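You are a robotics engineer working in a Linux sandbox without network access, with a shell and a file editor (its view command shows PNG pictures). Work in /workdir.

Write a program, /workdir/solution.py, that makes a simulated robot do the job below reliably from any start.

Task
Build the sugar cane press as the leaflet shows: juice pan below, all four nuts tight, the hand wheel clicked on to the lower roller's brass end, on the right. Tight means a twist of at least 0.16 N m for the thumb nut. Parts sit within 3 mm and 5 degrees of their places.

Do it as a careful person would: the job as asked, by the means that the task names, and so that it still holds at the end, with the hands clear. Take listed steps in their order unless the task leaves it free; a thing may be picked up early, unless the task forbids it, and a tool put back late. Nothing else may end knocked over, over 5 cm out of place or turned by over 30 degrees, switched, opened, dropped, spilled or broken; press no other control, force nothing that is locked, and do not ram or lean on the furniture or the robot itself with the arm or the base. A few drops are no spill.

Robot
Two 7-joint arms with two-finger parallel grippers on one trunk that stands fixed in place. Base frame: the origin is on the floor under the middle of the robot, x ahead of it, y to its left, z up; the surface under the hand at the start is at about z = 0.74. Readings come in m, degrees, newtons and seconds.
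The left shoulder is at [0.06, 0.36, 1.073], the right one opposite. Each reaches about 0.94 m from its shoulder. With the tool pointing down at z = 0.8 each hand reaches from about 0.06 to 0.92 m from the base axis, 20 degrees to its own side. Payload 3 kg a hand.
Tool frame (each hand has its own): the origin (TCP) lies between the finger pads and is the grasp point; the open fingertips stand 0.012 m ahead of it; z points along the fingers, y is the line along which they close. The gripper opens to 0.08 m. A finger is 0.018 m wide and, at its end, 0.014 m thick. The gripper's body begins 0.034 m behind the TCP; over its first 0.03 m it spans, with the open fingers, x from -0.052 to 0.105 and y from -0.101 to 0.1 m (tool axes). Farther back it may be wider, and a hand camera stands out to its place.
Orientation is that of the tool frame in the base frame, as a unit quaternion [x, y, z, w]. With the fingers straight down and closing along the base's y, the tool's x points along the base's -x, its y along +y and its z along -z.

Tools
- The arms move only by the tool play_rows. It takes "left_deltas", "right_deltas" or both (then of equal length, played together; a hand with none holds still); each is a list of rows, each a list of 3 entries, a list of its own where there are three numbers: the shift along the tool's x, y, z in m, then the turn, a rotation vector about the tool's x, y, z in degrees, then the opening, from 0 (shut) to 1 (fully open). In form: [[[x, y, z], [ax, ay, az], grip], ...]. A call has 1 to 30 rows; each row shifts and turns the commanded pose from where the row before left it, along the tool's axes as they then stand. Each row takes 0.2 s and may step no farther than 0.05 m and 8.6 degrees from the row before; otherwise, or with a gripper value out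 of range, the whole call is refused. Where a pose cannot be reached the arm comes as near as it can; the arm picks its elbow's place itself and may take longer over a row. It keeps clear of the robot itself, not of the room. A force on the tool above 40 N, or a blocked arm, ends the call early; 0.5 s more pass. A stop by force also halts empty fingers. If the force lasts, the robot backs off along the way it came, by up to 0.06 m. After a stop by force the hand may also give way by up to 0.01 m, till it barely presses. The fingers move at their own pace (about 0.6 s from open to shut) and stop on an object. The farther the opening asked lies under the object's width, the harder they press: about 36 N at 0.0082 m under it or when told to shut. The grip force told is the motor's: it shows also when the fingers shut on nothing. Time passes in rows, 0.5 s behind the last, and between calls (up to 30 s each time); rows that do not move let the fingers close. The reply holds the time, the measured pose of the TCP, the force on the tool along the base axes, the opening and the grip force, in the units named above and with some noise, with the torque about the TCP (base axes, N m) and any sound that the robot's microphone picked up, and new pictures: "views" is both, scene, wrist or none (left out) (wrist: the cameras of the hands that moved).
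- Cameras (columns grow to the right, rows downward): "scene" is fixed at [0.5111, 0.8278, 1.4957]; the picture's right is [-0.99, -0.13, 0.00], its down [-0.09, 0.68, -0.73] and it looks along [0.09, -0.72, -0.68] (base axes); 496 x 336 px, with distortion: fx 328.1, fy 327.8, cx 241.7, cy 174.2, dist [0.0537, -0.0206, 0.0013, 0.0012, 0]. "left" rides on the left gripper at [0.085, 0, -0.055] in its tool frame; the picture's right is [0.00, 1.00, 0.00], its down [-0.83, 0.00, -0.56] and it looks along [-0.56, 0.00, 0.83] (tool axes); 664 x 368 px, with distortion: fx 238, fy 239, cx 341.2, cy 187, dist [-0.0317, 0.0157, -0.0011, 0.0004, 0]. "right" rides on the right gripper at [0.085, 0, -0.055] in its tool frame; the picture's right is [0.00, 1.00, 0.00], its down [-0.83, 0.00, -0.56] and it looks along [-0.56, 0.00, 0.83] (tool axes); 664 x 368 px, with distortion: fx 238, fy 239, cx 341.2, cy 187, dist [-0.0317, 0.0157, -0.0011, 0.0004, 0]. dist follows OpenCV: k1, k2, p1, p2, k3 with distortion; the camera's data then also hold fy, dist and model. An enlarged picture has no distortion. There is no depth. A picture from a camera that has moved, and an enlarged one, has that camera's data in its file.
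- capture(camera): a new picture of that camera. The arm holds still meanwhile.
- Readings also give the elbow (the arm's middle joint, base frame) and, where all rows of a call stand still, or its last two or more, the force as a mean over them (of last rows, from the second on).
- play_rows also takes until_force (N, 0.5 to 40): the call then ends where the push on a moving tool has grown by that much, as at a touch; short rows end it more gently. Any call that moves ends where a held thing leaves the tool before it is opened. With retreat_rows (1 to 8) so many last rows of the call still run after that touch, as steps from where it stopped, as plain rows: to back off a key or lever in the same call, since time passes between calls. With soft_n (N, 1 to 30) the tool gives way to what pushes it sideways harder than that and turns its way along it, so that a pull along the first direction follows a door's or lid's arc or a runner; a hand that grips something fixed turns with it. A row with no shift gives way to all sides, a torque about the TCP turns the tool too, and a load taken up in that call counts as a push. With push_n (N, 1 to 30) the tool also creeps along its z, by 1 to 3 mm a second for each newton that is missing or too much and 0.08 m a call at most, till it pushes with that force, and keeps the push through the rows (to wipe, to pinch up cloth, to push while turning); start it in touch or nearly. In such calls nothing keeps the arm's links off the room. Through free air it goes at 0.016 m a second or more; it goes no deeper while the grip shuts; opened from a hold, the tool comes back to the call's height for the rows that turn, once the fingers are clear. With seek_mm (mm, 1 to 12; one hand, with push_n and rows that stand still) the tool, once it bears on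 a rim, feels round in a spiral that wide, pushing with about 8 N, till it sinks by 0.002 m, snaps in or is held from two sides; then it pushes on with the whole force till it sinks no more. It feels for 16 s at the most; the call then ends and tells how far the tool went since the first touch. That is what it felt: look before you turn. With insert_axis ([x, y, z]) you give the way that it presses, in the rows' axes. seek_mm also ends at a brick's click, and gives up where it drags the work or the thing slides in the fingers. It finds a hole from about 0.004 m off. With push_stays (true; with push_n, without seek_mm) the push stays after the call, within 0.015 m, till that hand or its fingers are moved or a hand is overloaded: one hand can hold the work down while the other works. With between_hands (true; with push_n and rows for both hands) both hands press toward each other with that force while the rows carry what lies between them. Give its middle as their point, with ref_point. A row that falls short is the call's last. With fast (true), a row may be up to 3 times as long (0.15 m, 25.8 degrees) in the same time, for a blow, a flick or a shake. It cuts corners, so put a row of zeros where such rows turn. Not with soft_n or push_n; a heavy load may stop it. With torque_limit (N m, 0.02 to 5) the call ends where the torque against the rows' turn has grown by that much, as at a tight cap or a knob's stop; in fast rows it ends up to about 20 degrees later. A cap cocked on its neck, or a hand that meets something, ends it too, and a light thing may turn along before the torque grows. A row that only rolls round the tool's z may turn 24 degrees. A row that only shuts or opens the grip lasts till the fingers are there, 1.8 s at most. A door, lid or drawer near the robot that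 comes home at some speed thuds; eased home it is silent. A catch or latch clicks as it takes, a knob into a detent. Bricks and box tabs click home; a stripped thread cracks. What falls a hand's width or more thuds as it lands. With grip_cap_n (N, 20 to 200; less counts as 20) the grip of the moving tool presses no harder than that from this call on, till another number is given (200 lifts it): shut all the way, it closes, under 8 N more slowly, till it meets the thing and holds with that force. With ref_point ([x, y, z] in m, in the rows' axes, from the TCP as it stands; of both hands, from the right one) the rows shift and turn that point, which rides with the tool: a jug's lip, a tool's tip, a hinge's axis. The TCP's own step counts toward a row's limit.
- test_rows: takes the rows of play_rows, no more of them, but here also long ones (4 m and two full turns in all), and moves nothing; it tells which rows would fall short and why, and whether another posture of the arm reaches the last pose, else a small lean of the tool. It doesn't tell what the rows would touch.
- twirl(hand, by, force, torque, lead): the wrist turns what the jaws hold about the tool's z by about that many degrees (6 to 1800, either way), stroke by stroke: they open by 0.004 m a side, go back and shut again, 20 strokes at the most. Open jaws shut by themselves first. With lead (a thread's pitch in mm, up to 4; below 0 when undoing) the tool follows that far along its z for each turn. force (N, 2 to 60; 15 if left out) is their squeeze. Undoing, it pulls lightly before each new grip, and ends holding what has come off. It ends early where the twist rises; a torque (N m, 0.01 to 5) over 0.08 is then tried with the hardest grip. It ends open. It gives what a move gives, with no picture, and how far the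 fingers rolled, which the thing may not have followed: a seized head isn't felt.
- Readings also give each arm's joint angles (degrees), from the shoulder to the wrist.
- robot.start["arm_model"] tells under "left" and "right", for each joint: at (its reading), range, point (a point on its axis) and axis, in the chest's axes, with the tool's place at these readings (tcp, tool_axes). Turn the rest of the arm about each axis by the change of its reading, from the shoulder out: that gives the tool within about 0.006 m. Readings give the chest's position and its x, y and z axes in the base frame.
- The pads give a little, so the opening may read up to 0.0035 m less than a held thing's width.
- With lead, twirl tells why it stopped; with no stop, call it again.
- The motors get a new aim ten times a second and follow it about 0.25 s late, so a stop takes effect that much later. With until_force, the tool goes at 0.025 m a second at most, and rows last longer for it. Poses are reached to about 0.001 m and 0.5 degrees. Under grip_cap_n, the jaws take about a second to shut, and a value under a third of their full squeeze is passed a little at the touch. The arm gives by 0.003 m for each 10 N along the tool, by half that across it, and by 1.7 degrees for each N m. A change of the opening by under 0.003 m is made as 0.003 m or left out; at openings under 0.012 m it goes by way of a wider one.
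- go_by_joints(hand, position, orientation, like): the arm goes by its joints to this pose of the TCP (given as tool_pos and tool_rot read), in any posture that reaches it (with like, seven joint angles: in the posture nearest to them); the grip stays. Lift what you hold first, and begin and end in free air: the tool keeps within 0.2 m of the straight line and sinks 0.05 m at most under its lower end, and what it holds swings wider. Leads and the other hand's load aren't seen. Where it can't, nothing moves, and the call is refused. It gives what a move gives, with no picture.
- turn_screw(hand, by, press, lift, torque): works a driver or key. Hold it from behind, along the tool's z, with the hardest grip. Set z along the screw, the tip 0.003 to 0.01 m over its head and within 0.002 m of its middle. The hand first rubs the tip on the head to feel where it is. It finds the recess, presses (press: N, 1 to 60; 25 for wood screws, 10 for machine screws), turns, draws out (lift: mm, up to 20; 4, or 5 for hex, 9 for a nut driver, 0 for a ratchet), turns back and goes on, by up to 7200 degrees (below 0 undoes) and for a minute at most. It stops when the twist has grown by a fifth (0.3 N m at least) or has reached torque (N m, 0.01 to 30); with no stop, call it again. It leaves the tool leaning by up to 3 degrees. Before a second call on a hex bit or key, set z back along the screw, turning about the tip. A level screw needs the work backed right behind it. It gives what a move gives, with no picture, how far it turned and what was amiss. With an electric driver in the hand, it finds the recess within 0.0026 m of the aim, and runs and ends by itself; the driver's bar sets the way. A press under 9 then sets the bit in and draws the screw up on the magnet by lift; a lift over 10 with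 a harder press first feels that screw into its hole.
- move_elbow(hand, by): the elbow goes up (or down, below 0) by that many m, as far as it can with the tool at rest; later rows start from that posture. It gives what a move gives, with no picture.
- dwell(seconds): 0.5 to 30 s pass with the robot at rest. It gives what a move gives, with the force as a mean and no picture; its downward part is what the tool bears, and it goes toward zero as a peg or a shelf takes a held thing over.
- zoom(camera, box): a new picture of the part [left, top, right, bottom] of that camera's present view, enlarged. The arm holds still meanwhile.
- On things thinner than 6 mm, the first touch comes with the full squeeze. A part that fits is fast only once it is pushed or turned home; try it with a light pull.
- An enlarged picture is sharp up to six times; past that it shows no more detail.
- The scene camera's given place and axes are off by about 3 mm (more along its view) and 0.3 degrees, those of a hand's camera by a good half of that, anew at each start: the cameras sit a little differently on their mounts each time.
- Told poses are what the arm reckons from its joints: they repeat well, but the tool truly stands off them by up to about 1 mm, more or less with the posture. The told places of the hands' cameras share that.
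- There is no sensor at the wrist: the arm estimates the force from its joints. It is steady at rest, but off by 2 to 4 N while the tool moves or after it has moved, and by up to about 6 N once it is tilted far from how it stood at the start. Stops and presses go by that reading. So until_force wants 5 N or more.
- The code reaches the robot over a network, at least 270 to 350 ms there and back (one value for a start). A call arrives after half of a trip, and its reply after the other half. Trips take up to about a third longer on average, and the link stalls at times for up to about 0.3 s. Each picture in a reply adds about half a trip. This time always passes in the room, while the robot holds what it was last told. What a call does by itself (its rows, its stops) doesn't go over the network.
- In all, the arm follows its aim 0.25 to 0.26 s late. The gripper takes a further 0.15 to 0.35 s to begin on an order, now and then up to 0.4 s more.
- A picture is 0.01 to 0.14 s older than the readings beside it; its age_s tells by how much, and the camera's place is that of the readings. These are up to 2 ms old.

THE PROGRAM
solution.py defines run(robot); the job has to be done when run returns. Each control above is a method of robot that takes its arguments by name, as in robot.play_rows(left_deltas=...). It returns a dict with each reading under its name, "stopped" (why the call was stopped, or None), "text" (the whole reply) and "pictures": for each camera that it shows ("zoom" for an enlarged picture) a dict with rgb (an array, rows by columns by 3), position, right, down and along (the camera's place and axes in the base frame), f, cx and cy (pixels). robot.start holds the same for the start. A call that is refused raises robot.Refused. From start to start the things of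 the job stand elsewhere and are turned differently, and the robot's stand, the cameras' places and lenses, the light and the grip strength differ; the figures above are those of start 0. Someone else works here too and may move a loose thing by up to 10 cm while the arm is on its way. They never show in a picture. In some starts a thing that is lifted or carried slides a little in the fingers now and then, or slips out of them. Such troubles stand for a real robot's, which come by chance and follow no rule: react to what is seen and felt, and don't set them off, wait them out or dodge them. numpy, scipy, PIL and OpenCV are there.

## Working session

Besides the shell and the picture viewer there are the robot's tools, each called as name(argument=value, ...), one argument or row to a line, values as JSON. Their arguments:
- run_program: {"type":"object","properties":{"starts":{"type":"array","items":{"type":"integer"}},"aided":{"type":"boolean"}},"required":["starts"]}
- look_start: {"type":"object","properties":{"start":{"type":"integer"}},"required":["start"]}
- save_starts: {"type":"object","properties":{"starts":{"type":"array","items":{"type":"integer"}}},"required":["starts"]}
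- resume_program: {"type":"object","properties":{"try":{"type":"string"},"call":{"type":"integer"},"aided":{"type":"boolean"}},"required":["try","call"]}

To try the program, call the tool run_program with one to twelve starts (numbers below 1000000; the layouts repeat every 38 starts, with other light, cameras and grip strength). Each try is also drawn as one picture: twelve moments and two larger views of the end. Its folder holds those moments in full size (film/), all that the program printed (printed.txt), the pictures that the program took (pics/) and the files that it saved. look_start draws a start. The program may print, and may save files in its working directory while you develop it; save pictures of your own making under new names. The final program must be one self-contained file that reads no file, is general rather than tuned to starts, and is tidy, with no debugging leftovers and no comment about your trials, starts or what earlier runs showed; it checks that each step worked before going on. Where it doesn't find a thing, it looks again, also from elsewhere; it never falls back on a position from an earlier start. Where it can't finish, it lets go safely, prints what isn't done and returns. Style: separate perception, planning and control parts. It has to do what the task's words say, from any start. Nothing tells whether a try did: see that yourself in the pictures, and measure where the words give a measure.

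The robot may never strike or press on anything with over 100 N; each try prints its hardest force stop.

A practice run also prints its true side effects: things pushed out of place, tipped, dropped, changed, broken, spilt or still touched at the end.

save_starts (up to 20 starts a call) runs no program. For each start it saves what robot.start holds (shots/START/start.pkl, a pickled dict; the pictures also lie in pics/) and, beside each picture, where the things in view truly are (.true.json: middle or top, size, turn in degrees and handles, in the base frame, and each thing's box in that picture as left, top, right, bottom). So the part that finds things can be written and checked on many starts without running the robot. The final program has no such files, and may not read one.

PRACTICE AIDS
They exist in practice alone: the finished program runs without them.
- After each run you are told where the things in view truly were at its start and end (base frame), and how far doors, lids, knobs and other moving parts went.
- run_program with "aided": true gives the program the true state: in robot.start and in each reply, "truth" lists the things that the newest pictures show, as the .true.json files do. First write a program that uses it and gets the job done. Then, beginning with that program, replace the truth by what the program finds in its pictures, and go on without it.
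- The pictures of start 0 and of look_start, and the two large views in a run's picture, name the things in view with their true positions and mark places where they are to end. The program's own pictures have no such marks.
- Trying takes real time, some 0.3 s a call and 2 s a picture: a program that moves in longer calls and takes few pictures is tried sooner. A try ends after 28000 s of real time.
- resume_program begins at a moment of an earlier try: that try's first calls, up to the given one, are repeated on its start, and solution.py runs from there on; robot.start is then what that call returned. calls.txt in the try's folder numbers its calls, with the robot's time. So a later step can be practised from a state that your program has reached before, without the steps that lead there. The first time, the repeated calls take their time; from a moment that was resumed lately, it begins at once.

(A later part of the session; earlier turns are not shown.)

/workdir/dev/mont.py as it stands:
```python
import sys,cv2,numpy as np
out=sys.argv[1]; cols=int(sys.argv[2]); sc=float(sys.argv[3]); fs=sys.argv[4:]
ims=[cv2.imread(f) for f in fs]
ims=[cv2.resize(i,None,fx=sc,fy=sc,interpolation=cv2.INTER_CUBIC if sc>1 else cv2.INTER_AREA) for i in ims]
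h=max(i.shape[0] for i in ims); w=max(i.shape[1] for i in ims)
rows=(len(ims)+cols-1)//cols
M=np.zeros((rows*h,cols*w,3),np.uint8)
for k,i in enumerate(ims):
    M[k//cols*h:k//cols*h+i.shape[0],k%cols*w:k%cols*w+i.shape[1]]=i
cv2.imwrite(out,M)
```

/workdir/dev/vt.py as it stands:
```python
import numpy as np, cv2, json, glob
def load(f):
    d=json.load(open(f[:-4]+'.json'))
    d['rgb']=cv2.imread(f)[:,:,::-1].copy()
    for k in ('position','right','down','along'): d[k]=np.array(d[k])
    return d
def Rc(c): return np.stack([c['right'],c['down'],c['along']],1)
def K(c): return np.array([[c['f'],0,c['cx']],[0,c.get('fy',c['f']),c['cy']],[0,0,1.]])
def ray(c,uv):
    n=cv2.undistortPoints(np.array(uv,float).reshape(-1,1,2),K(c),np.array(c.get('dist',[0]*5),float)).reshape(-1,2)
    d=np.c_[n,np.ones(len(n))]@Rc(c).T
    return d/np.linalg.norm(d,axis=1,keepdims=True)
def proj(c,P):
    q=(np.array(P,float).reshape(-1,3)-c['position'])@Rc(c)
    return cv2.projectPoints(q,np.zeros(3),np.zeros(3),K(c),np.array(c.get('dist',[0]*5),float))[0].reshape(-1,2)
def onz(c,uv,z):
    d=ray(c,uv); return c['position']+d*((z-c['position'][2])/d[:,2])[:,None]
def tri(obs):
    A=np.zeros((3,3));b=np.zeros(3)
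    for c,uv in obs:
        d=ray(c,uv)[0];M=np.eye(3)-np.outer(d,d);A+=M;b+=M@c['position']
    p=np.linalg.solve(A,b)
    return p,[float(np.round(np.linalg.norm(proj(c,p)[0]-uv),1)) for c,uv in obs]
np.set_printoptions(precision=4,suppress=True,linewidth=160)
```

run_program(
  starts=[40,43,48,53,66,72],
  aided=true,
)

```text
start 40: the program ran to its end; ended at 21 s after 15 calls; force stops 0; side effects: none; picture: runs/008_start40/film.png
truly, at the start (base frame, m): juice pan middle [0.696, -0.327, 0.755], turned 95.0 degrees; bottom bearing middle [0.64, 0.482, 0.751], turned 90.0 degrees; bottom bearing middle [0.566, 0.386, 0.751], turned -80.0 degrees; spacer bearing middle [0.533, 0.218, 0.765], turned 106.0 degrees; spacer bearing middle [0.825, 0.142, 0.765], turned 25.0 degrees; clamp bearing middle [0.518, 0.144, 0.756], turned 54.0 degrees; clamp bearing middle [0.545, -0.116, 0.756], turned -96.0 degrees; drive roller middle [0.709, 0.283, 0.77], turned -166.0 degrees; plain roller middle [0.783, 0.314, 0.77], turned -166.0 degrees; thumb nut middle [0.53, 0.013, 0.748], turned 123.0 degrees; thumb nut middle [0.514, -0.042, 0.748], turned 25.0 degrees; thumb nut middle [0.579, -0.176, 0.748], turned -68.0 degrees; thumb nut middle [0.522, -0.229, 0.748], turned 155.0 degrees; hand wheel middle [0.773, -0.2, 0.805], turned 125.0 degrees; roller rest middle [0.742, 0.304, 0.748], turned -76.0 degrees
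truly, at the end (base frame, m): juice pan middle [0.696, -0.327, 0.755], turned 95.0 degrees; bottom bearing middle [0.64, 0.482, 0.751], turned 90.0 degrees; bottom bearing middle [0.566, 0.386, 0.751], turned -80.0 degrees; spacer bearing middle [0.533, 0.218, 0.765], turned 106.0 degrees; spacer bearing middle [0.825, 0.142, 0.765], turned 25.0 degrees; clamp bearing middle [0.518, 0.144, 0.756], turned 54.0 degrees; clamp bearing middle [0.545, -0.116, 0.756], turned -96.0 degrees; drive roller middle [0.709, 0.283, 0.77], turned -166.0 degrees; plain roller middle [0.783, 0.314, 0.77], turned -166.0 degrees; thumb nut middle [0.53, 0.013, 0.748], turned 123.0 degrees; thumb nut middle [0.514, -0.042, 0.748], turned 25.0 degrees; thumb nut middle [0.579, -0.176, 0.748], turned -68.0 degrees; thumb nut middle [0.522, -0.229, 0.748], turned 155.0 degrees; hand wheel middle [0.773, -0.2, 0.805], turned 125.0 degrees; roller rest middle [0.742, 0.304, 0.748], turned -76.0 degrees; leaflet middle [1.006, 0.062, 0.873], turned -94.0 degrees
F [0.70085666 0.03967625 0.83      ]
left at [0.6928 0.0961 1.0538] err mm [-13.3  56.4  13.5] deg [ 0.11  1.13 -0.02] F [1.8, 1.7, 1.5] w 0.08 J [18.3, 59.3, 4.2, 26.4, 6.3, 118.7, 23.1] None
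left at [0.6912 0.0949 1.0527] err mm [-9.7 42.2 12.8] deg [ 4.71  4.47 86.16] F [2.3, -0.7, -1.2] w 0.08 J [18.5, 58.4, 5.5, 28.1, 3.9, 118.2, 19.7] None
left at [0.6891 0.095  1.0523] err mm [26.3 56.  15.4] deg [-12.42   0.64 171.03] F [-0.2, 0.5, -0.6] w 0.08 J [18.9, 58.7, 6.4, 27.6, 1.5, 118.8, 16.3] None

start 43: the program ran to its end; ended at 20 s after 15 calls; force stops 0; side effects: none; picture: runs/008_start43/film.png
truly, at the start (base frame, m): juice pan middle [0.727, -0.368, 0.755], turned -73.0 degrees; bottom bearing middle [0.708, 0.339, 0.751], turned -132.0 degrees; bottom bearing middle [0.583, 0.241, 0.751], turned -21.0 degrees; spacer bearing middle [0.671, 0.233, 0.765], turned 16.0 degrees; spacer bearing middle [0.533, 0.128, 0.765], turned -9.0 degrees; clamp bearing middle [0.69, 0.101, 0.756], turned -76.0 degrees; clamp bearing middle [0.611, -0.031, 0.756], turned -17.0 degrees; drive roller middle [0.8, 0.237, 0.77], turned 178.0 degrees; plain roller middle [0.88, 0.248, 0.77], turned 178.0 degrees; thumb nut middle [0.55, -0.201, 0.748], turned -6.0 degrees; thumb nut middle [0.548, -0.155, 0.748], turned 171.0 degrees; thumb nut middle [0.654, -0.215, 0.748], turned -161.0 degrees; thumb nut middle [0.565, -0.257, 0.748], turned -50.0 degrees; hand wheel middle [0.796, -0.2, 0.805], turned 61.0 degrees; roller rest middle [0.838, 0.249, 0.748], turned -92.0 degrees; wheel holder middle [0.797, -0.197, 0.757], turned -119.0 degrees
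truly, at the end (base frame, m): juice pan middle [0.727, -0.368, 0.755], turned -73.0 degrees; bottom bearing middle [0.708, 0.339, 0.751], turned -132.0 degrees; bottom bearing middle [0.583, 0.241, 0.751], turned -21.0 degrees; spacer bearing middle [0.671, 0.233, 0.765], turned 16.0 degrees; spacer bearing middle [0.533, 0.128, 0.765], turned -9.0 degrees; clamp bearing middle [0.69, 0.101, 0.756], turned -76.0 degrees; clamp bearing middle [0.611, -0.031, 0.756], turned -17.0 degrees; drive roller middle [0.8, 0.237, 0.77], turned 178.0 degrees; plain roller middle [0.88, 0.248, 0.77], turned 178.0 degrees; thumb nut middle [0.55, -0.201, 0.748], turned -6.0 degrees; thumb nut middle [0.548, -0.155, 0.748], turned 171.0 degrees; thumb nut middle [0.654, -0.215, 0.748], turned -161.0 degrees; thumb nut middle [0.565, -0.257, 0.748], turned -50.0 degrees; hand wheel middle [0.796, -0.2, 0.805], turned 61.0 degrees; roller rest middle [0.838, 0.249, 0.748], turned -92.0 degrees
F [ 0.74608894 -0.00611491  0.83      ]
left at [0.6956 0.1298 1.0655] err mm [-55.8 135.9  25.2] deg [ 0.22  2.07 -0.05] F [0.2, -1.7, 0.0] w 0.08 J [15.6, 57.4, 5.0, 28.0, 4.8, 120.5, 20.6] None
left at [0.6953 0.1282 1.0642] err mm [-50.8 121.2  24.3] deg [ 5.79  5.28 88.42] F [0.1, -1.3, -0.4] w 0.08 J [15.4, 57.5, 6.4, 28.1, 3.3, 120.4, 19.7] None
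left at [0.6941 0.128  1.0646] err mm [-13.9 134.8  27.7] deg [-1.0670e+01 -7.0000e-02  1.7629e+02] F [-0.6, -0.7, 0.4] w 0.08 J [15.6, 57.4, 6.4, 28.1, 2.9, 120.6, 18.8] None

start 48: the program ran to its end; ended at 19 s after 15 calls; force stops 0; side effects: none; picture: runs/008_start48/film.png
truly, at the start (base frame, m): juice pan middle [0.788, -0.218, 0.755], turned -63.0 degrees; bottom bearing middle [0.56, 0.194, 0.751], turned 2.0 degrees; bottom bearing middle [0.718, 0.471, 0.751], turned -173.0 degrees; spacer bearing middle [0.624, 0.419, 0.765], turned 66.0 degrees; spacer bearing middle [0.642, 0.148, 0.765], turned 56.0 degrees; clamp bearing middle [0.633, 0.499, 0.756], turned -82.0 degrees; clamp bearing middle [0.639, 0.267, 0.756], turned -122.0 degrees; drive roller middle [0.83, 0.373, 0.77], turned -179.0 degrees; plain roller middle [0.91, 0.387, 0.77], turned -179.0 degrees; thumb nut middle [0.613, 0.074, 0.748], turned 179.0 degrees; thumb nut middle [0.663, 0.05, 0.748], turned 27.0 degrees; thumb nut middle [0.636, -0.029, 0.748], turned -4.0 degrees; thumb nut middle [0.626, -0.187, 0.748], turned -83.0 degrees; hand wheel middle [0.796, -0.068, 0.805], turned 123.0 degrees
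truly, at the end (base frame, m): juice pan middle [0.788, -0.218, 0.755], turned -63.0 degrees; bottom bearing middle [0.56, 0.194, 0.751], turned 2.0 degrees; bottom bearing middle [0.718, 0.471, 0.751], turned -173.0 degrees; spacer bearing middle [0.624, 0.419, 0.765], turned 66.0 degrees; spacer bearing middle [0.642, 0.148, 0.765], turned 56.0 degrees; clamp bearing middle [0.633, 0.499, 0.756], turned -82.0 degrees; clamp bearing middle [0.639, 0.267, 0.756], turned -122.0 degrees; drive roller middle [0.83, 0.373, 0.77], turned -179.0 degrees; plain roller middle [0.91, 0.387, 0.77], turned -179.0 degrees; thumb nut middle [0.613, 0.074, 0.748], turned 179.0 degrees; thumb nut middle [0.663, 0.05, 0.748], turned 27.0 degrees; thumb nut middle [0.636, -0.029, 0.748], turned -4.0 degrees; thumb nut middle [0.626, -0.187, 0.748], turned -83.0 degrees; hand wheel middle [0.796, -0.068, 0.805], turned 123.0 degrees; wheel holder middle [0.794, -0.065, 0.757], turned -57.0 degrees; roller rest middle [0.868, 0.386, 0.748], turned -89.0 degrees
F [0.78633274 0.12510949 0.83      ]
left at [0.7074 0.1772 1.0683] err mm [-84.2  52.1  28. ] deg [0.14 2.18 0.09] F [-0.3, -1.1, 1.8] w 0.08 J [12.1, 56.9, 4.1, 28.4, 4.0, 121.1, 16.6] None
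left at [0.7072 0.177  1.0677] err mm [-79.1  38.8  27.8] deg [ 5.61  5.46 88.46] F [0.2, -2.2, 1.3] w 0.08 J [12.4, 58.0, 4.1, 26.4, 3.4, 122.0, 15.2] None
left at [0.7072 0.1763 1.0667] err mm [-41.   51.9  29.8] deg [-10.84   0.37 176.12] F [1.8, -2.3, 1.5] w 0.08 J [12.8, 60.0, 4.2, 22.8, 2.8, 123.5, 14.1] None

start 53: the program ran to its end; ended at 25 s after 15 calls; force stops 0; side effects: none; picture: runs/008_start53/film.png
truly, at the start (base frame, m): juice pan middle [0.726, -0.277, 0.755], turned -68.0 degrees; bottom bearing middle [0.465, 0.296, 0.751], turned 42.0 degrees; bottom bearing middle [0.417, 0.485, 0.751], turned 5.0 degrees; spacer bearing middle [0.434, 0.217, 0.765], turned 70.0 degrees; spacer bearing middle [0.435, 0.128, 0.765], turned 54.0 degrees; clamp bearing middle [0.466, -0.005, 0.756], turned 155.0 degrees; clamp bearing middle [0.393, 0.334, 0.756], turned 13.0 degrees; drive roller middle [0.595, 0.31, 0.77], turned -173.0 degrees; plain roller middle [0.673, 0.333, 0.77], turned -173.0 degrees; thumb nut middle [0.391, -0.077, 0.748], turned -87.0 degrees; thumb nut middle [0.478, -0.088, 0.748], turned -39.0 degrees; thumb nut middle [0.497, -0.16, 0.748], turned -2.0 degrees; thumb nut middle [0.472, -0.247, 0.748], turned 171.0 degrees; hand wheel middle [0.696, -0.123, 0.805], turned 118.0 degrees; leaflet middle [0.839, 0.176, 0.873], turned -91.0 degrees; roller rest middle [0.631, 0.328, 0.748], turned -83.0 degrees
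truly, at the end (base frame, m): juice pan middle [0.726, -0.277, 0.755], turned -68.0 degrees; bottom bearing middle [0.465, 0.296, 0.751], turned 42.0 degrees; bottom bearing middle [0.417, 0.485, 0.751], turned 5.0 degrees; spacer bearing middle [0.434, 0.217, 0.765], turned 70.0 degrees; spacer bearing middle [0.435, 0.128, 0.765], turned 54.0 degrees; clamp bearing middle [0.466, -0.005, 0.756], turned 155.0 degrees; clamp bearing middle [0.393, 0.334, 0.756], turned 13.0 degrees; drive roller middle [0.595, 0.31, 0.77], turned -173.0 degrees; plain roller middle [0.673, 0.333, 0.77], turned -173.0 degrees; thumb nut middle [0.391, -0.077, 0.748], turned -87.0 degrees; thumb nut middle [0.478, -0.088, 0.748], turned -39.0 degrees; thumb nut middle [0.497, -0.16, 0.748], turned -2.0 degrees; thumb nut middle [0.472, -0.247, 0.748], turned 171.0 degrees; hand wheel middle [0.696, -0.123, 0.805], turned 118.0 degrees; wheel holder middle [0.694, -0.12, 0.757], turned -62.0 degrees; leaflet middle [0.839, 0.176, 0.873], turned -91.0 degrees
F [0.60961647 0.04502665 0.83      ]
left at [0.6155 0.0448 1.0408] err mm [ 0.6 -0.2  0.5] deg [ 0.14 -0.18  0.09] F [0.8, 0.7, -0.4] w 0.0799 J [22.8, 33.4, 4.5, 73.1, 8.4, 95.9, 26.4] None
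left at [0.6097 0.0573 1.0401] err mm [ 0.1 -0.8  0.2] deg [-0.04 -0.08 -0.01] F [0.8, -0.9, -0.1] w 0.0799 J [22.4, 22.4, 13.5, 92.0, -21.8, 78.9, -48.0] None
left at [0.5713 0.0445 1.0365] err mm [-0.2  0.1 -0.4] deg [-0.01 -0.19 -0.17] F [0.9, -1.8, 1.1] w 0.0799 J [16.1, 2.6, 16.4, 129.1, -46.3, 26.2, -108.6] None

start 66: the program ran to its end; ended at 25 s after 15 calls; force stops 0; side effects: none; picture: runs/008_start66/film.png
truly, at the start (base frame, m): juice pan middle [0.597, -0.314, 0.755], turned 5.0 degrees; bottom bearing middle [0.447, 0.492, 0.751], turned -13.0 degrees; bottom bearing middle [0.437, 0.125, 0.751], turned 129.0 degrees; spacer bearing middle [0.484, 0.259, 0.765], turned -155.0 degrees; spacer bearing middle [0.575, 0.162, 0.765], turned -84.0 degrees; clamp bearing middle [0.454, 0.031, 0.756], turned 54.0 degrees; clamp bearing middle [0.359, 0.072, 0.756], turned -2.0 degrees; drive roller middle [0.631, 0.294, 0.77], turned 152.0 degrees; plain roller middle [0.708, 0.269, 0.77], turned 152.0 degrees; thumb nut middle [0.497, -0.064, 0.748], turned 136.0 degrees; thumb nut middle [0.489, -0.186, 0.748], turned -51.0 degrees; thumb nut middle [0.409, -0.172, 0.748], turned 21.0 degrees; thumb nut middle [0.446, -0.277, 0.748], turned 142.0 degrees; hand wheel middle [0.662, -0.181, 0.805], turned 89.0 degrees; wheel holder middle [0.662, -0.177, 0.757], turned -91.0 degrees; roller rest middle [0.671, 0.288, 0.748], turned -118.0 degrees
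truly, at the end (base frame, m): juice pan middle [0.597, -0.314, 0.755], turned 5.0 degrees; bottom bearing middle [0.447, 0.492, 0.751], turned -13.0 degrees; bottom bearing middle [0.437, 0.125, 0.751], turned 129.0 degrees; spacer bearing middle [0.484, 0.259, 0.765], turned -155.0 degrees; spacer bearing middle [0.575, 0.162, 0.765], turned -84.0 degrees; clamp bearing middle [0.454, 0.031, 0.756], turned 54.0 degrees; clamp bearing middle [0.359, 0.072, 0.756], turned -2.0 degrees; drive roller middle [0.631, 0.294, 0.77], turned 152.0 degrees; plain roller middle [0.708, 0.269, 0.77], turned 152.0 degrees; thumb nut middle [0.497, -0.064, 0.748], turned 136.0 degrees; thumb nut middle [0.489, -0.186, 0.748], turned -51.0 degrees; thumb nut middle [0.409, -0.172, 0.748], turned 21.0 degrees; thumb nut middle [0.446, -0.277, 0.748], turned 142.0 degrees; hand wheel middle [0.662, -0.181, 0.805], turned 89.0 degrees; wheel holder middle [0.662, -0.177, 0.757], turned -91.0 degrees; leaflet middle [0.883, 0.123, 0.873], turned -92.0 degrees
F [0.60630457 0.03689404 0.83      ]
left at [0.6123 0.0384 1.0404] err mm [0.7 1.5 0.1] deg [-0.06 -0.04  0.25] F [-0.6, -3.5, 0.3] w 0.0801 J [20.4, 33.6, 8.7, 73.2, 6.9, 95.5, 28.2] None
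left at [0.606  0.0485 1.0399] err mm [-0.3 -1.5 -0. ] deg [ 0.11 -0.2  -0.28] F [-0.9, -1.9, -0.4] w 0.0801 J [19.9, 23.2, 17.6, 91.4, -23.3, 79.8, -46.4] None
left at [0.5685 0.0363 1.0367] err mm [ 0.3  0.1 -0.2] deg [-0.05 -0.19 -0.06] F [0.3, 0.9, 2.2] w 0.0801 J [13.0, 3.0, 20.6, 128.4, -46.8, 27.2, -107.4] None

start 72: the program ran to its end; ended at 21 s after 15 calls; force stops 0; side effects: none; picture: runs/008_start72/film.png
truly, at the start (base frame, m): juice pan middle [0.722, -0.379, 0.755], turned -10.0 degrees; bottom bearing middle [0.576, 0.265, 0.751], turned 99.0 degrees; bottom bearing middle [0.906, 0.123, 0.751], turned 171.0 degrees; spacer bearing middle [0.771, 0.388, 0.765], turned 119.0 degrees; spacer bearing middle [0.596, 0.11, 0.765], turned -20.0 degrees; clamp bearing middle [0.588, 0.005, 0.756], turned -136.0 degrees; clamp bearing middle [0.724, -0.193, 0.756], turned -173.0 degrees; drive roller middle [0.727, 0.194, 0.77], turned 168.0 degrees; plain roller middle [0.808, 0.19, 0.77], turned 168.0 degrees; thumb nut middle [0.595, -0.065, 0.748], turned -169.0 degrees; thumb nut middle [0.65, -0.192, 0.748], turned -165.0 degrees; thumb nut middle [0.555, -0.318, 0.748], turned -153.0 degrees; thumb nut middle [0.535, -0.25, 0.748], turned 119.0 degrees; hand wheel middle [0.835, -0.231, 0.805], turned 64.0 degrees; roller rest middle [0.767, 0.199, 0.748], turned -102.0 degrees
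truly, at the end (base frame, m): juice pan middle [0.722, -0.379, 0.755], turned -10.0 degrees; bottom bearing middle [0.576, 0.265, 0.751], turned 99.0 degrees; bottom bearing middle [0.906, 0.123, 0.751], turned 171.0 degrees; spacer bearing middle [0.771, 0.388, 0.765], turned 119.0 degrees; spacer bearing middle [0.596, 0.11, 0.765], turned -20.0 degrees; clamp bearing middle [0.588, 0.005, 0.756], turned -136.0 degrees; clamp bearing middle [0.724, -0.193, 0.756], turned -173.0 degrees; drive roller middle [0.727, 0.194, 0.77], turned 168.0 degrees; plain roller middle [0.808, 0.19, 0.77], turned 168.0 degrees; thumb nut middle [0.595, -0.065, 0.748], turned -169.0 degrees; thumb nut middle [0.65, -0.192, 0.748], turned -165.0 degrees; thumb nut middle [0.555, -0.318, 0.748], turned -153.0 degrees; thumb nut middle [0.535, -0.25, 0.748], turned 119.0 degrees; hand wheel middle [0.835, -0.231, 0.805], turned 64.0 degrees; roller rest middle [0.767, 0.199, 0.748], turned -102.0 degrees
F [ 0.74458561 -0.00206112  0.83      ]
left at [0.6964 0.1316 1.0679] err mm [-53.5 133.7  27.6] deg [-0.11  2.07  0.02] F [2.8, 0.8, -0.7] w 0.08 J [15.2, 58.2, 5.8, 26.3, 4.5, 121.2, 20.9] None
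left at [0.6957 0.1304 1.0673] err mm [-48.9 119.4  27.4] deg [ 5.4   5.5  88.84] F [2.8, 1.5, -0.9] w 0.08 J [15.4, 58.0, 5.8, 26.6, 4.1, 121.1, 19.8] None
left at [0.6951 0.129  1.0659] err mm [-11.4 131.7  29. ] deg [-10.98   0.62 175.56] F [1.5, 1.4, -1.8] w 0.08 J [15.9, 59.4, 5.7, 24.1, 3.3, 122.2, 17.9] None
```

```bash
cd /workdir; ls runs; ls runs/*start40 runs/*start40/pics | head -40; cat runs/*start40/printed.txt; python3 dev/mont.py /tmp/m.png 3 1 $(for r in runs/*start{40,43,48,53,66,72}; do ls $r/pics/*zoom.png | head -4 | sed -n '2p;4p'; done)
```

```text
002_start1
004_start8
005_start8
006_start8
007_start8
008_start40
008_start43
008_start48
008_start53
008_start66
008_start72
runs/008_start40:
calls.txt
film
film.png
pics
printed.txt
solution.py
truth.json

runs/008_start40/pics:
000_left.json
000_left.png
000_right.json
000_right.png
000_scene.json
000_scene.png
002_zoom.json
002_zoom.png
005_zoom.json
005_zoom.png
007_zoom.json
007_zoom.png
010_zoom.json
010_zoom.png
014_zoom.json
014_zoom.png
016_zoom.json
016_zoom.png
018_zoom.json
018_zoom.png
F [0.70085666 0.03967625 0.83      ]
left at [0.6928 0.0961 1.0538] err mm [-13.3  56.4  13.5] deg [ 0.11  1.13 -0.02] F [1.8, 1.7, 1.5] w 0.08 J [18.3, 59.3, 4.2, 26.4, 6.3, 118.7, 23.1] None
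left at [0.6912 0.0949 1.0527] err mm [-9.7 42.2 12.8] deg [ 4.71  4.47 86.16] F [2.3, -0.7, -1.2] w 0.08 J [18.5, 58.4, 5.5, 28.1, 3.9, 118.2, 19.7] None
left at [0.6891 0.095  1.0523] err mm [26.3 56.  15.4] deg [-12.42   0.64 171.03] F [-0.2, 0.5, -0.6] w 0.08 J [18.9, 58.7, 6.4, 27.6, 1.5, 118.8, 16.3] None
```

View /tmp/m.png

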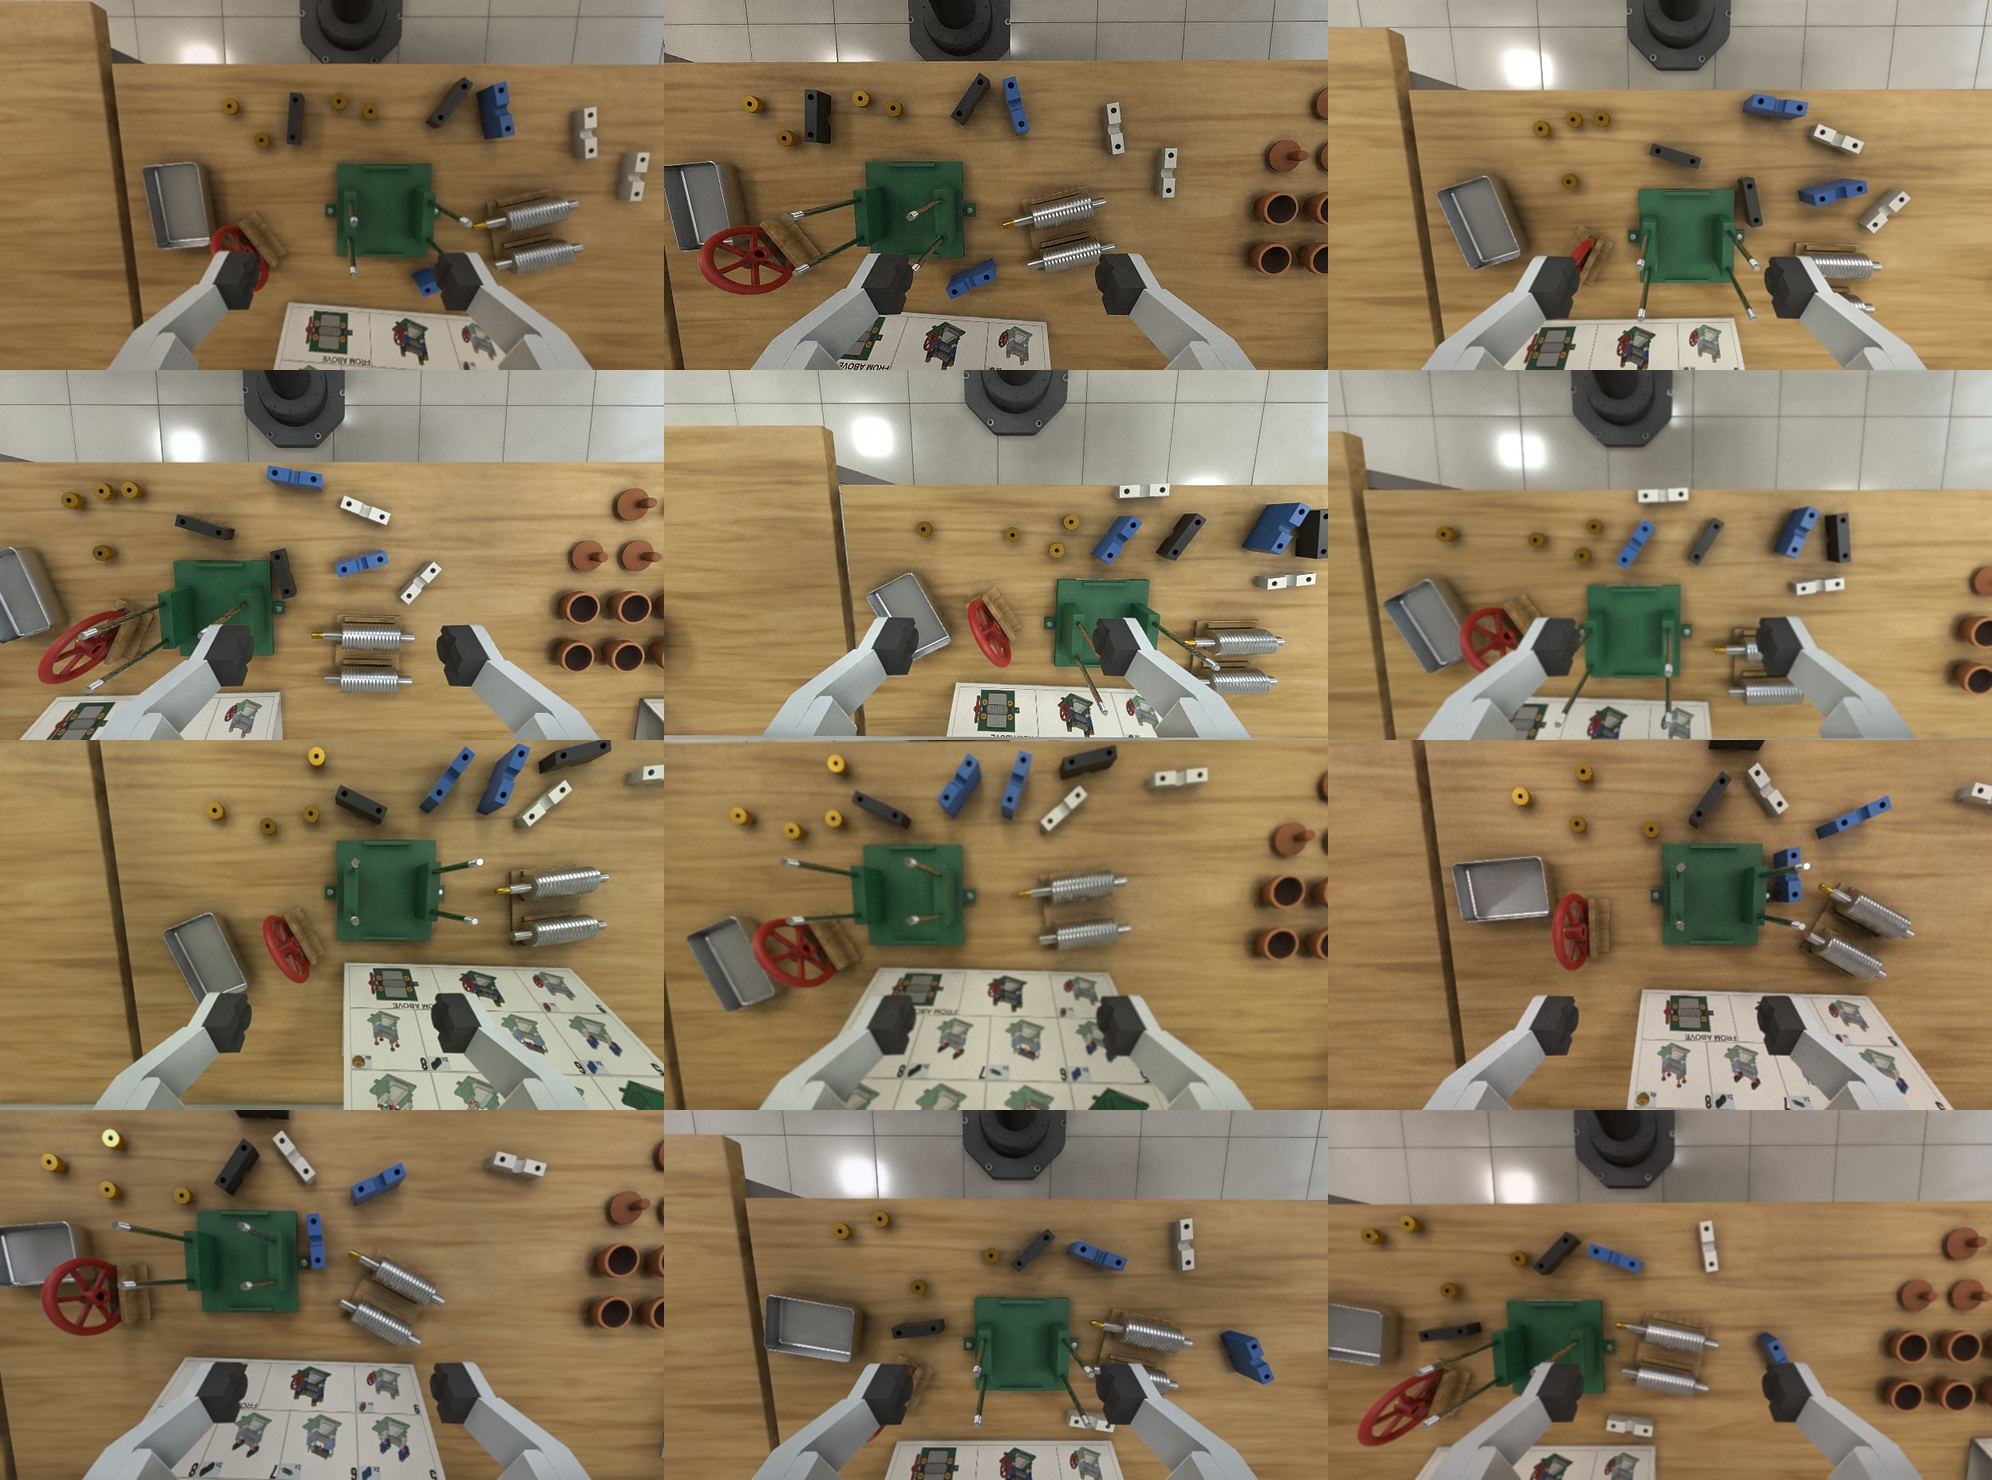

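```bash
cd /workdir/dev; cat > colstat.py <<'E'
from vt import *
import pickle,collections
S=collections.defaultdict(list); W=[]
def rz(d): c,s=np.cos(np.radians(d)),np.sin(np.radians(d)); return np.array([[c,-s,0],[s,c,0],[0,0,1]])
for s in range(38):
  for h in ('left','right'):
    c=load(f'../shots/{s}/pics/000_{h}.png'); T=json.load(open(f'../shots/{s}/pics/000_{h}.true.json'))['things']
    im=cv2.GaussianBlur(c['rgb'].astype(np.float32),(0,0),0.7)+4
    L=np.log(im); a=L[...,0]-L[...,1]; b=L[...,2]-L[...,1]; l=L[...,1]
    m=(a>0.08)&(a<0.5)&(b<-0.3)&(b>-1.1); m[250:]=False
    w=np.array([np.median(x[m]) for x in (a,b,l)])
    fing=np.array([np.median(x[335:360,140:160]) for x in (a,b,l)])
    W.append(np.r_[w,fing,w-fing])
    S['wood']+=list((np.stack([a,b,l],-1)[m][::200]-w))
    g=a<w[0]-0.6; g&=b<w[1]+0.75; g[235:]=False
    S['green']+=list((np.stack([a,b,l],-1)[g][::50]-w))
    for t in T:
        n=t['name']; C=np.array(t['centre']); C[2]=t['foot_top_z'][1]
        if 'bearing' in n: P=[[0,.017,0],[0,-.017,0]]
        elif 'nut' in n: P=[[0.009,0,0],[-.009,0,0],[0,.009,0],[0,-.009,0]]
        elif 'pan' in n: P=[[0,0,-.028],[.02,.04,-.028],[-.02,-.04,-.028]]
        elif n.endswith('roller'): P=[[0,y,-.005] for y in (-.02,-.01,0,.01,.02)]
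        elif n=='hand wheel': P=[[0,0,-.007]]
        else: continue
        for u,v in proj(c,C+np.array(P)@rz(t['yaw']).T):
            if 5<u<658 and 5<v<245: u,v=int(u+.5),int(v+.5); S[n].append(np.array([a[v,u],b[v,u],l[v,u]])-w)
W=np.array(W); print('wood,finger,diff\n',np.percentile(W,[0,10,50,90,100],axis=0).round(2))
for k,v in S.items():
    p=np.percentile(np.array(v),[2,10,50,90,98],axis=0).round(2); print(f'{k:15s}',len(v),'a',p[:,0],'b',p[:,1],'l',p[:,2])
E
python3 colstat.py
```

```text
wood,finger,diff
 [[ 0.14 -0.55  4.58 -0.08 -0.23  4.65  0.08 -0.43 -0.46]
 [ 0.16 -0.48  4.72 -0.05 -0.09  4.92  0.21 -0.41 -0.36]
 [ 0.22 -0.44  4.88  0.   -0.05  5.09  0.22 -0.4  -0.24]
 [ 0.27 -0.38  4.99  0.05  0.01  5.24  0.23 -0.38 -0.07]
 [ 0.41 -0.33  5.14  0.33  0.03  5.5   0.24 -0.1   0.06]]
wood            43806 a [-0.04 -0.03 -0.    0.03  0.08] b [-0.08 -0.05  0.    0.06  0.1 ] l [-0.67 -0.31  0.    0.15  0.24]
green           9804 a [-1.   -0.92 -0.73 -0.64 -0.61] b [-0.06 -0.02  0.07  0.13  0.16] l [-1.05 -0.85 -0.48 -0.3  -0.21]
juice pan       209 a [-0.22 -0.21 -0.2  -0.16  0.12] b [0.1  0.33 0.37 0.38 0.4 ] l [-0.56 -0.17 -0.02  0.11  0.16]
bottom bearing  161 a [-0.23 -0.21 -0.2  -0.18 -0.15] b [0.3  0.35 0.36 0.38 0.41] l [0.39 0.44 0.52 0.59 0.64]
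spacer bearing  201 a [-0.71 -0.69 -0.58 -0.46 -0.36] b [0.51 0.72 0.81 0.86 0.88] l [-0.42 -0.3  -0.17  0.02  0.07]
clamp bearing   223 a [-0.25 -0.23 -0.21 -0.18 -0.09] b [0.16 0.35 0.39 0.42 0.43] l [-1.08 -0.97 -0.79 -0.38 -0.19]
drive roller    276 a [-0.23 -0.21 -0.2  -0.19 -0.17] b [0.33 0.35 0.37 0.4  0.42] l [-0.16 -0.09  0.03  0.22  0.44]
plain roller    287 a [-0.22 -0.21 -0.19 -0.17 -0.05] b [0.13 0.32 0.36 0.4  0.41] l [-0.34 -0.1   0.    0.19  0.46]
thumb nut       878 a [-0.18  0.01  0.06  0.09  0.18] b [-0.87 -0.75 -0.61 -0.32  0.08] l [-0.61 -0.46 -0.31  0.28  0.61]
hand wheel      61 a [0.61 0.63 0.74 0.83 0.86] b [0.14 0.22 0.29 0.32 0.33] l [-1.03 -0.95 -0.78 -0.62 -0.58]
```

```bash
mkdir -p /workdir/src; cd /workdir/src; cat > a_geometry.py <<'E'
"""Builds the sugar cane press in the order of its leaflet.

Parts of this file: geometry, perception, planning, control and the job itself.
Lengths are in metres and angles in degrees; a pose is a 4 x 4 matrix.
"""
import itertools
from dataclasses import dataclass, field

import cv2
import numpy as np
from scipy.optimize import least_squares
from scipy.spatial.transform import Rotation

# ============================================================================
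# Geometry
# ============================================================================

X, Y, Z = np.eye(3)


def shift(x=0.0, y=0.0, z=0.0):
    pose = np.eye(4)
    pose[:3, 3] = x, y, z
    return pose


def turn(axis, degrees=1.0):
    pose = np.eye(4)
    pose[:3, :3] = cv2.Rodrigues(np.radians(degrees) * np.asarray(axis, float))[0]
    return pose


def placed(pose, position):
    """The same orientation at another position."""
    pose = pose.copy()
    pose[:3, 3] = position
    return pose


def inverse(pose):
    result = np.eye(4)
    result[:3, :3] = pose[:3, :3].T
    result[:3, 3] = -pose[:3, :3].T @ pose[:3, 3]
    return result


def carry(pose, points):
    return np.asarray(points, float) @ pose[:3, :3].T + pose[:3, 3]


def rotation_vector(matrix):
    return Rotation.from_matrix(matrix[:3, :3]).as_rotvec(degrees=True)


def angle_between(a, b):
    return np.degrees(np.arctan2(np.linalg.norm(np.cross(a, b)), np.dot(a, b)))


def distance(a, b):
    return np.linalg.norm(a[:3, 3] - b[:3, 3])


def bearing_of(vector):
    return np.degrees(np.arctan2(vector[1], vector[0]))


def wrap(degrees):
    return (degrees + 180.0) % 360.0 - 180.0


def box(x, y, z):
    """Corners of a box, given its two limits on each axis."""
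    return np.array(list(itertools.product(x, y, z)), float)


def lathe(axis, profile, centre=(0, 0, 0), sides=32):
    """Corners of a convex round solid; profile lists (place on the axis, radius)."""
    u, v = np.roll(axis, 1), np.roll(axis, 2)
    angles = np.linspace(0, 2 * np.pi, sides, endpoint=False)
    circle = np.outer(np.cos(angles), u) + np.outer(np.sin(angles), v)
    return np.vstack([centre + axis * at + radius * circle for at, radius in profile])
E
cd ../dev; cat > eng0.py <<'E'
import sys; sys.path.insert(0,'/workdir/src')
from a_geometry import *
import vt, json, glob
PALETTE={'wood':(0,0),'grey':(-0.21,0.38),'green':(-0.72,0.07),'blue':(-0.58,0.81),'red':(0.72,0.27),'brass':(0.06,-0.55),'clay':(0.33,0.03)}
def tones(rgb):
    L=np.log(cv2.GaussianBlur(rgb.astype(np.float32),(0,0),0.8)+4)
    return np.dstack([L[...,0]-L[...,1],L[...,2]-L[...,1],L[...,1]])
def wood_tone(rgb):
    t=tones(rgb).reshape(-1,3); m=(t[:,0]>0.08)&(t[:,0]<0.5)&(t[:,1]<-0.27)&(t[:,1]>-0.75)
    return np.median(t[m],0)
class View:
    def __init__(s,p,wood):
        s.rgb=p['rgb']; s.f=p['f']; s.c=np.array([p['cx'],p['cy']]); s.pose=np.eye(4)
        s.pose[:3,:3]=Rotation.from_matrix(np.stack([p['right'],p['down'],p['along']],1)).as_matrix(); s.pose[:3,3]=p['position']
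        s.t=tones(s.rgb)-wood.astype(np.float32)
        e={k:np.exp(-np.minimum(((s.t[...,0]-a)**2+(s.t[...,1]-b)**2)/(2*0.16**2),60)) for k,(a,b) in PALETTE.items()}
        tot=sum(e.values()); s.m={k:v/tot for k,v in e.items()}
        s.m['dark']=-s.t[...,2]*1.5
        s.m['tip']=s.m['grey']
    def project(s,P,corr=None):
        q=carry(inverse(s.pose if corr is None else s.pose@corr),P); return q[:,:2]/q[:,2:]*s.f+s.c,q[:,2]
def six(v): return shift(*v[:3])@turn(v[3:6])
def samples(view,solids,pose,corr,reach):
    off=0; out=[]; hulls=[]
    for V,sh in solids:
        uv,d=view.project(carry(pose,V),corr); h=cv2.convexHull(uv.astype(np.float32),returnPoints=False)[:,0]; hulls.append((uv,h,d.mean()))
    masks={}
    for (V,sh),(uv,h,d) in zip(solids,hulls):
        m=masks.setdefault(sh,np.zeros(view.rgb.shape[:2],np.uint8)); cv2.fillConvexPoly(m,np.round(uv[h]*16).astype(np.int32),1,shift=4)
    for (V,sh),(uv,h,d) in zip(solids,hulls):
        j=np.roll(h,-1); e=uv[j]-uv[h]; ln=np.linalg.norm(e,axis=1); cum=np.r_[0,np.cumsum(ln)]
        at=np.arange(1,cum[-1],3.0); k=np.searchsorted(cum,at,side='right')-1; t=(at-cum[k])/ln[k]
        p=uv[h[k]]+e[k]*t[:,None]; n=np.c_[e[k,1],-e[k,0]]/ln[k,None]
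        q=np.round(p+2.5*n).astype(int); H,W=view.rgb.shape[:2]
        ok=(q[:,0]>3)&(q[:,0]<W-4)&(q[:,1]>3)&(q[:,1]<H-4); ok[ok]=masks[sh][q[ok,1],q[ok,0]]==0
        if ok.any():
            p,n,k,t=p[ok],n[ok],k[ok],t[ok]; L=max(3,reach*view.f/d); s=np.arange(-np.ceil(L)-2,np.ceil(L)+2.1,0.5)
            g=(p[:,None]+n[:,None]*s[None,:,None]).astype(np.float32)
            pr=cv2.remap(view.m[sh].astype(np.float32),g[...,0],g[...,1],cv2.INTER_LINEAR,borderMode=cv2.BORDER_REPLICATE)
            gr=pr[:,:-6]-pr[:,6:]; ss=s[3:-3]; b=np.argmax(gr*np.exp(-0.5*(ss/L)**2),1); top=gr[np.arange(len(b)),b]
            w=np.clip(gr-0.5*top[:,None],0,None)*(np.abs(ss[None]-ss[b][:,None])<3); o=(w*ss).sum(1)/(w.sum(1)+1e-9)
            good=top>0.15
            out.append((off+h[k][good],off+j[k][good],t[good],(p+n*o[:,None])[good],n[good],np.full(good.sum(),d/view.f)))
        off+=len(V)
    return [np.concatenate(x) for x in zip(*out)]
def draw(view,solids,pose,corr=None,col=(255,0,255),im=None):
    im=view.rgb.copy() if im is None else im
    for V,*_ in solids:
        uv,d=view.project(carry(pose,V),corr); h=cv2.convexHull(uv.astype(np.float32))
        cv2.polylines(im,[np.round(h*16).astype(np.int32)],True,col,1,cv2.LINE_AA,4)
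    return im
def calib(groups,build,d0,dsig,reaches=(.006,.003,.0015,.001,.0007),psig=(1,1,1,1e-5,1e-5,30),csig=(.0015,)*3+(.17,)*3):
    """groups: list of (views,pose,corr_index)"""
    nd=len(d0); ng=len(groups); nc=max(g[2] for g in groups)+1
    x=np.zeros(nd+6*ng+6*nc); sig=np.r_[dsig,np.tile(psig,ng),np.tile(csig,nc)]; sc=np.r_[np.full(nd,1e-3),np.tile([1e-3]*3+[1]*3,ng+nc)]
    def un(x):
        x=x*sc
        return np.array(d0)+x[:nd],[shift(*x[nd+6*i:nd+6*i+3])@placed(turn(x[nd+6*i+3:nd+6*i+6])@g[1],g[1][:3,3]) for i,g in enumerate(groups)],[six(x[nd+6*ng+6*i:]) for i in range(nc)]
    for reach in reaches:
        d,P,C=un(x); sol=build(d)
        S=[[samples(v,sol,P[i],C[g[2]],reach) for v in g[0]] for i,g in enumerate(groups)]
        def res(x):
            d,P,C=un(x); V=np.vstack([s[0] for s in build(d)]); r=[]
            for i,g in enumerate(groups):
                for v,(a,b,t,p,n,mm) in zip(g[0],S[i]):
                    uv,_=v.project(carry(P[i],V),C[g[2]]); q=uv[a]*(1-t[:,None])+uv[b]*t[:,None]
                    r.append(((q-p)*n).sum(1)*mm/(reach/3))
            r=np.concatenate(r); r=np.sign(r)*np.sqrt(np.log1p(r*r))
            return np.r_[r*0.3,x*sc/sig]
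        x=least_squares(res,x,max_nfev=12).x
    r=res(x)[:-len(x)]/0.3; print('n',len(r),'median err mm',np.median(np.abs(r))*reach/3*1e3)
    return un(x)
def views(run,nums,wood=None):
    P=[vt.load(glob.glob(f'/workdir/runs/{run}/pics/{n:03d}_*.png')[0]) for n in nums]
    return [View(p,wood_tone(p['rgb']) if wood is None else wood) for p in P]
def save(ims,cols=3,f='/tmp/m.png'):
    ims=list(ims); h=max(i.shape[0] for i in ims); w=max(i.shape[1] for i in ims); M=np.zeros(((len(ims)+cols-1)//cols*h,cols*w,3),np.uint8)
    for k,i in enumerate(ims): M[k//cols*h:k//cols*h+i.shape[0],k%cols*w:k%cols*w+i.shape[1]]=i
    cv2.imwrite(f,M[...,::-1])
def cvec(C): return np.r_[C[:3,3]*1e3,rotation_vector(C)].round(2)
E
cat > cal_frame.py <<'E'
from eng0 import *
def build(d):
    px,py,pz,qx,qy0,qy1,qz,sx,sy,sz,sr,sl=d
    S=[(box((-px,px),(-py,py),(0,pz)),'green')]
    for s in (-1,1):
        S.append((box((-qx,qx),(s*qy0,s*qy1),(pz,qz)),'green'))
        S.append((box((-.012,.012),(s*py,s*(py+.022)),(0,.005)),'green'))
        for t in (-1,1): S.append((lathe(Z,[(sz-sl,sr),(sz-.001,sr),(sz,sr-.0008)],(t*sx,s*sy,0),16),'tip'))
    return S
d0=[.088,.085,.01,.047,.051,.074,.058,.03,.0622,.1865,.004,.014]
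G=[(views('005_start8',[8,11,13,15,18]),shift(.557,.188,.74),0),
   (views('008_start53',[14,16,18]),shift(.611,.044,.74),1),
   (views('008_start66',[14,16,18]),shift(.606,.037,.74),2)]
for g in G: print([round(v.f) for v in g[0]])
d,P,C=calib(G,build,d0,[.005]*12,reaches=(.01,.006,.003,.0015,.001,.001),psig=(1,1,.0005,1e-5,1e-5,30))
print((d*1e3).round(2))
for p,c in zip(P,C): print(p[:3,3].round(4),rotation_vector(p).round(2),cvec(c))
save([draw(v,build(d),P[i],C[i]) for i in (0,1) for v in G[i][0]][:6])
E
ls ../runs/008_start53/pics/*zoom.png ../runs/008_start66/pics/*zoom.png | xargs -n1 basename | tr '\n' ' '; time python3 cal_frame.py
```

```text
002_zoom.png 005_zoom.png 007_zoom.png 010_zoom.png 013_zoom.png 016_zoom.png 019_zoom.png 002_zoom.png 005_zoom.png 007_zoom.png 010_zoom.png 014_zoom.png 016_zoom.png 019_zoom.png Traceback (most recent call last):
  File "/workdir/dev/cal_frame.py", line 12, in <module>
    (views('008_start53',[14,16,18]),shift(.611,.044,.74),1),
     ~~~~~^^^^^^^^^^^^^^^^^^^^^^^^^^
  File "/workdir/dev/eng0.py", line 74, in views
    P=[vt.load(glob.glob(f'/workdir/runs/{run}/pics/{n:03d}_*.png')[0]) for n in nums]
               ~~~~~~~~~~~~~~~~~~~~~~~~~~~~~~~~~~~~~~~~~~~~~~~~~~~~^^^
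IndexError: list index out of range

real	0m2.537s
user	0m0.957s
sys	0m0.288s
```

```bash
cd /workdir/dev; sed -i 's/start53.,\[14,16,18\]/start53'"'"',[13,16,19]/; s/start66.,\[14,16,18\]/start66'"'"',[14,16,19]/' cal_frame.py; export OMP_NUM_THREADS=1; time python3 cal_frame.py
```

```text
[434, 405, 407, 408, 406]
[467, 467, 467]
[467, 466, 467]
n 4392 median err mm 0.2002082662478652
[ 87.77  84.64   9.75  44.48  53.92  72.32  66.67  30.13  62.26 187.46   4.22  13.5 ]
[0.5572 0.1892 0.7404] [-0.   -0.   -0.06] [ 0.79 -0.35 -0.4  -0.09  0.22 -0.02]
[0.607  0.0397 0.7398] [-0.    0.   -0.29] [-0.4  -0.42 -1.55 -0.04 -0.1   0.07]
[0.6059 0.04   0.7398] [ 0.    0.   -0.11] [ 0.59  1.07  0.02 -0.09  0.12 -0.  ]
real	0m8.044s
user	0m6.687s
sys	0m0.330s
```

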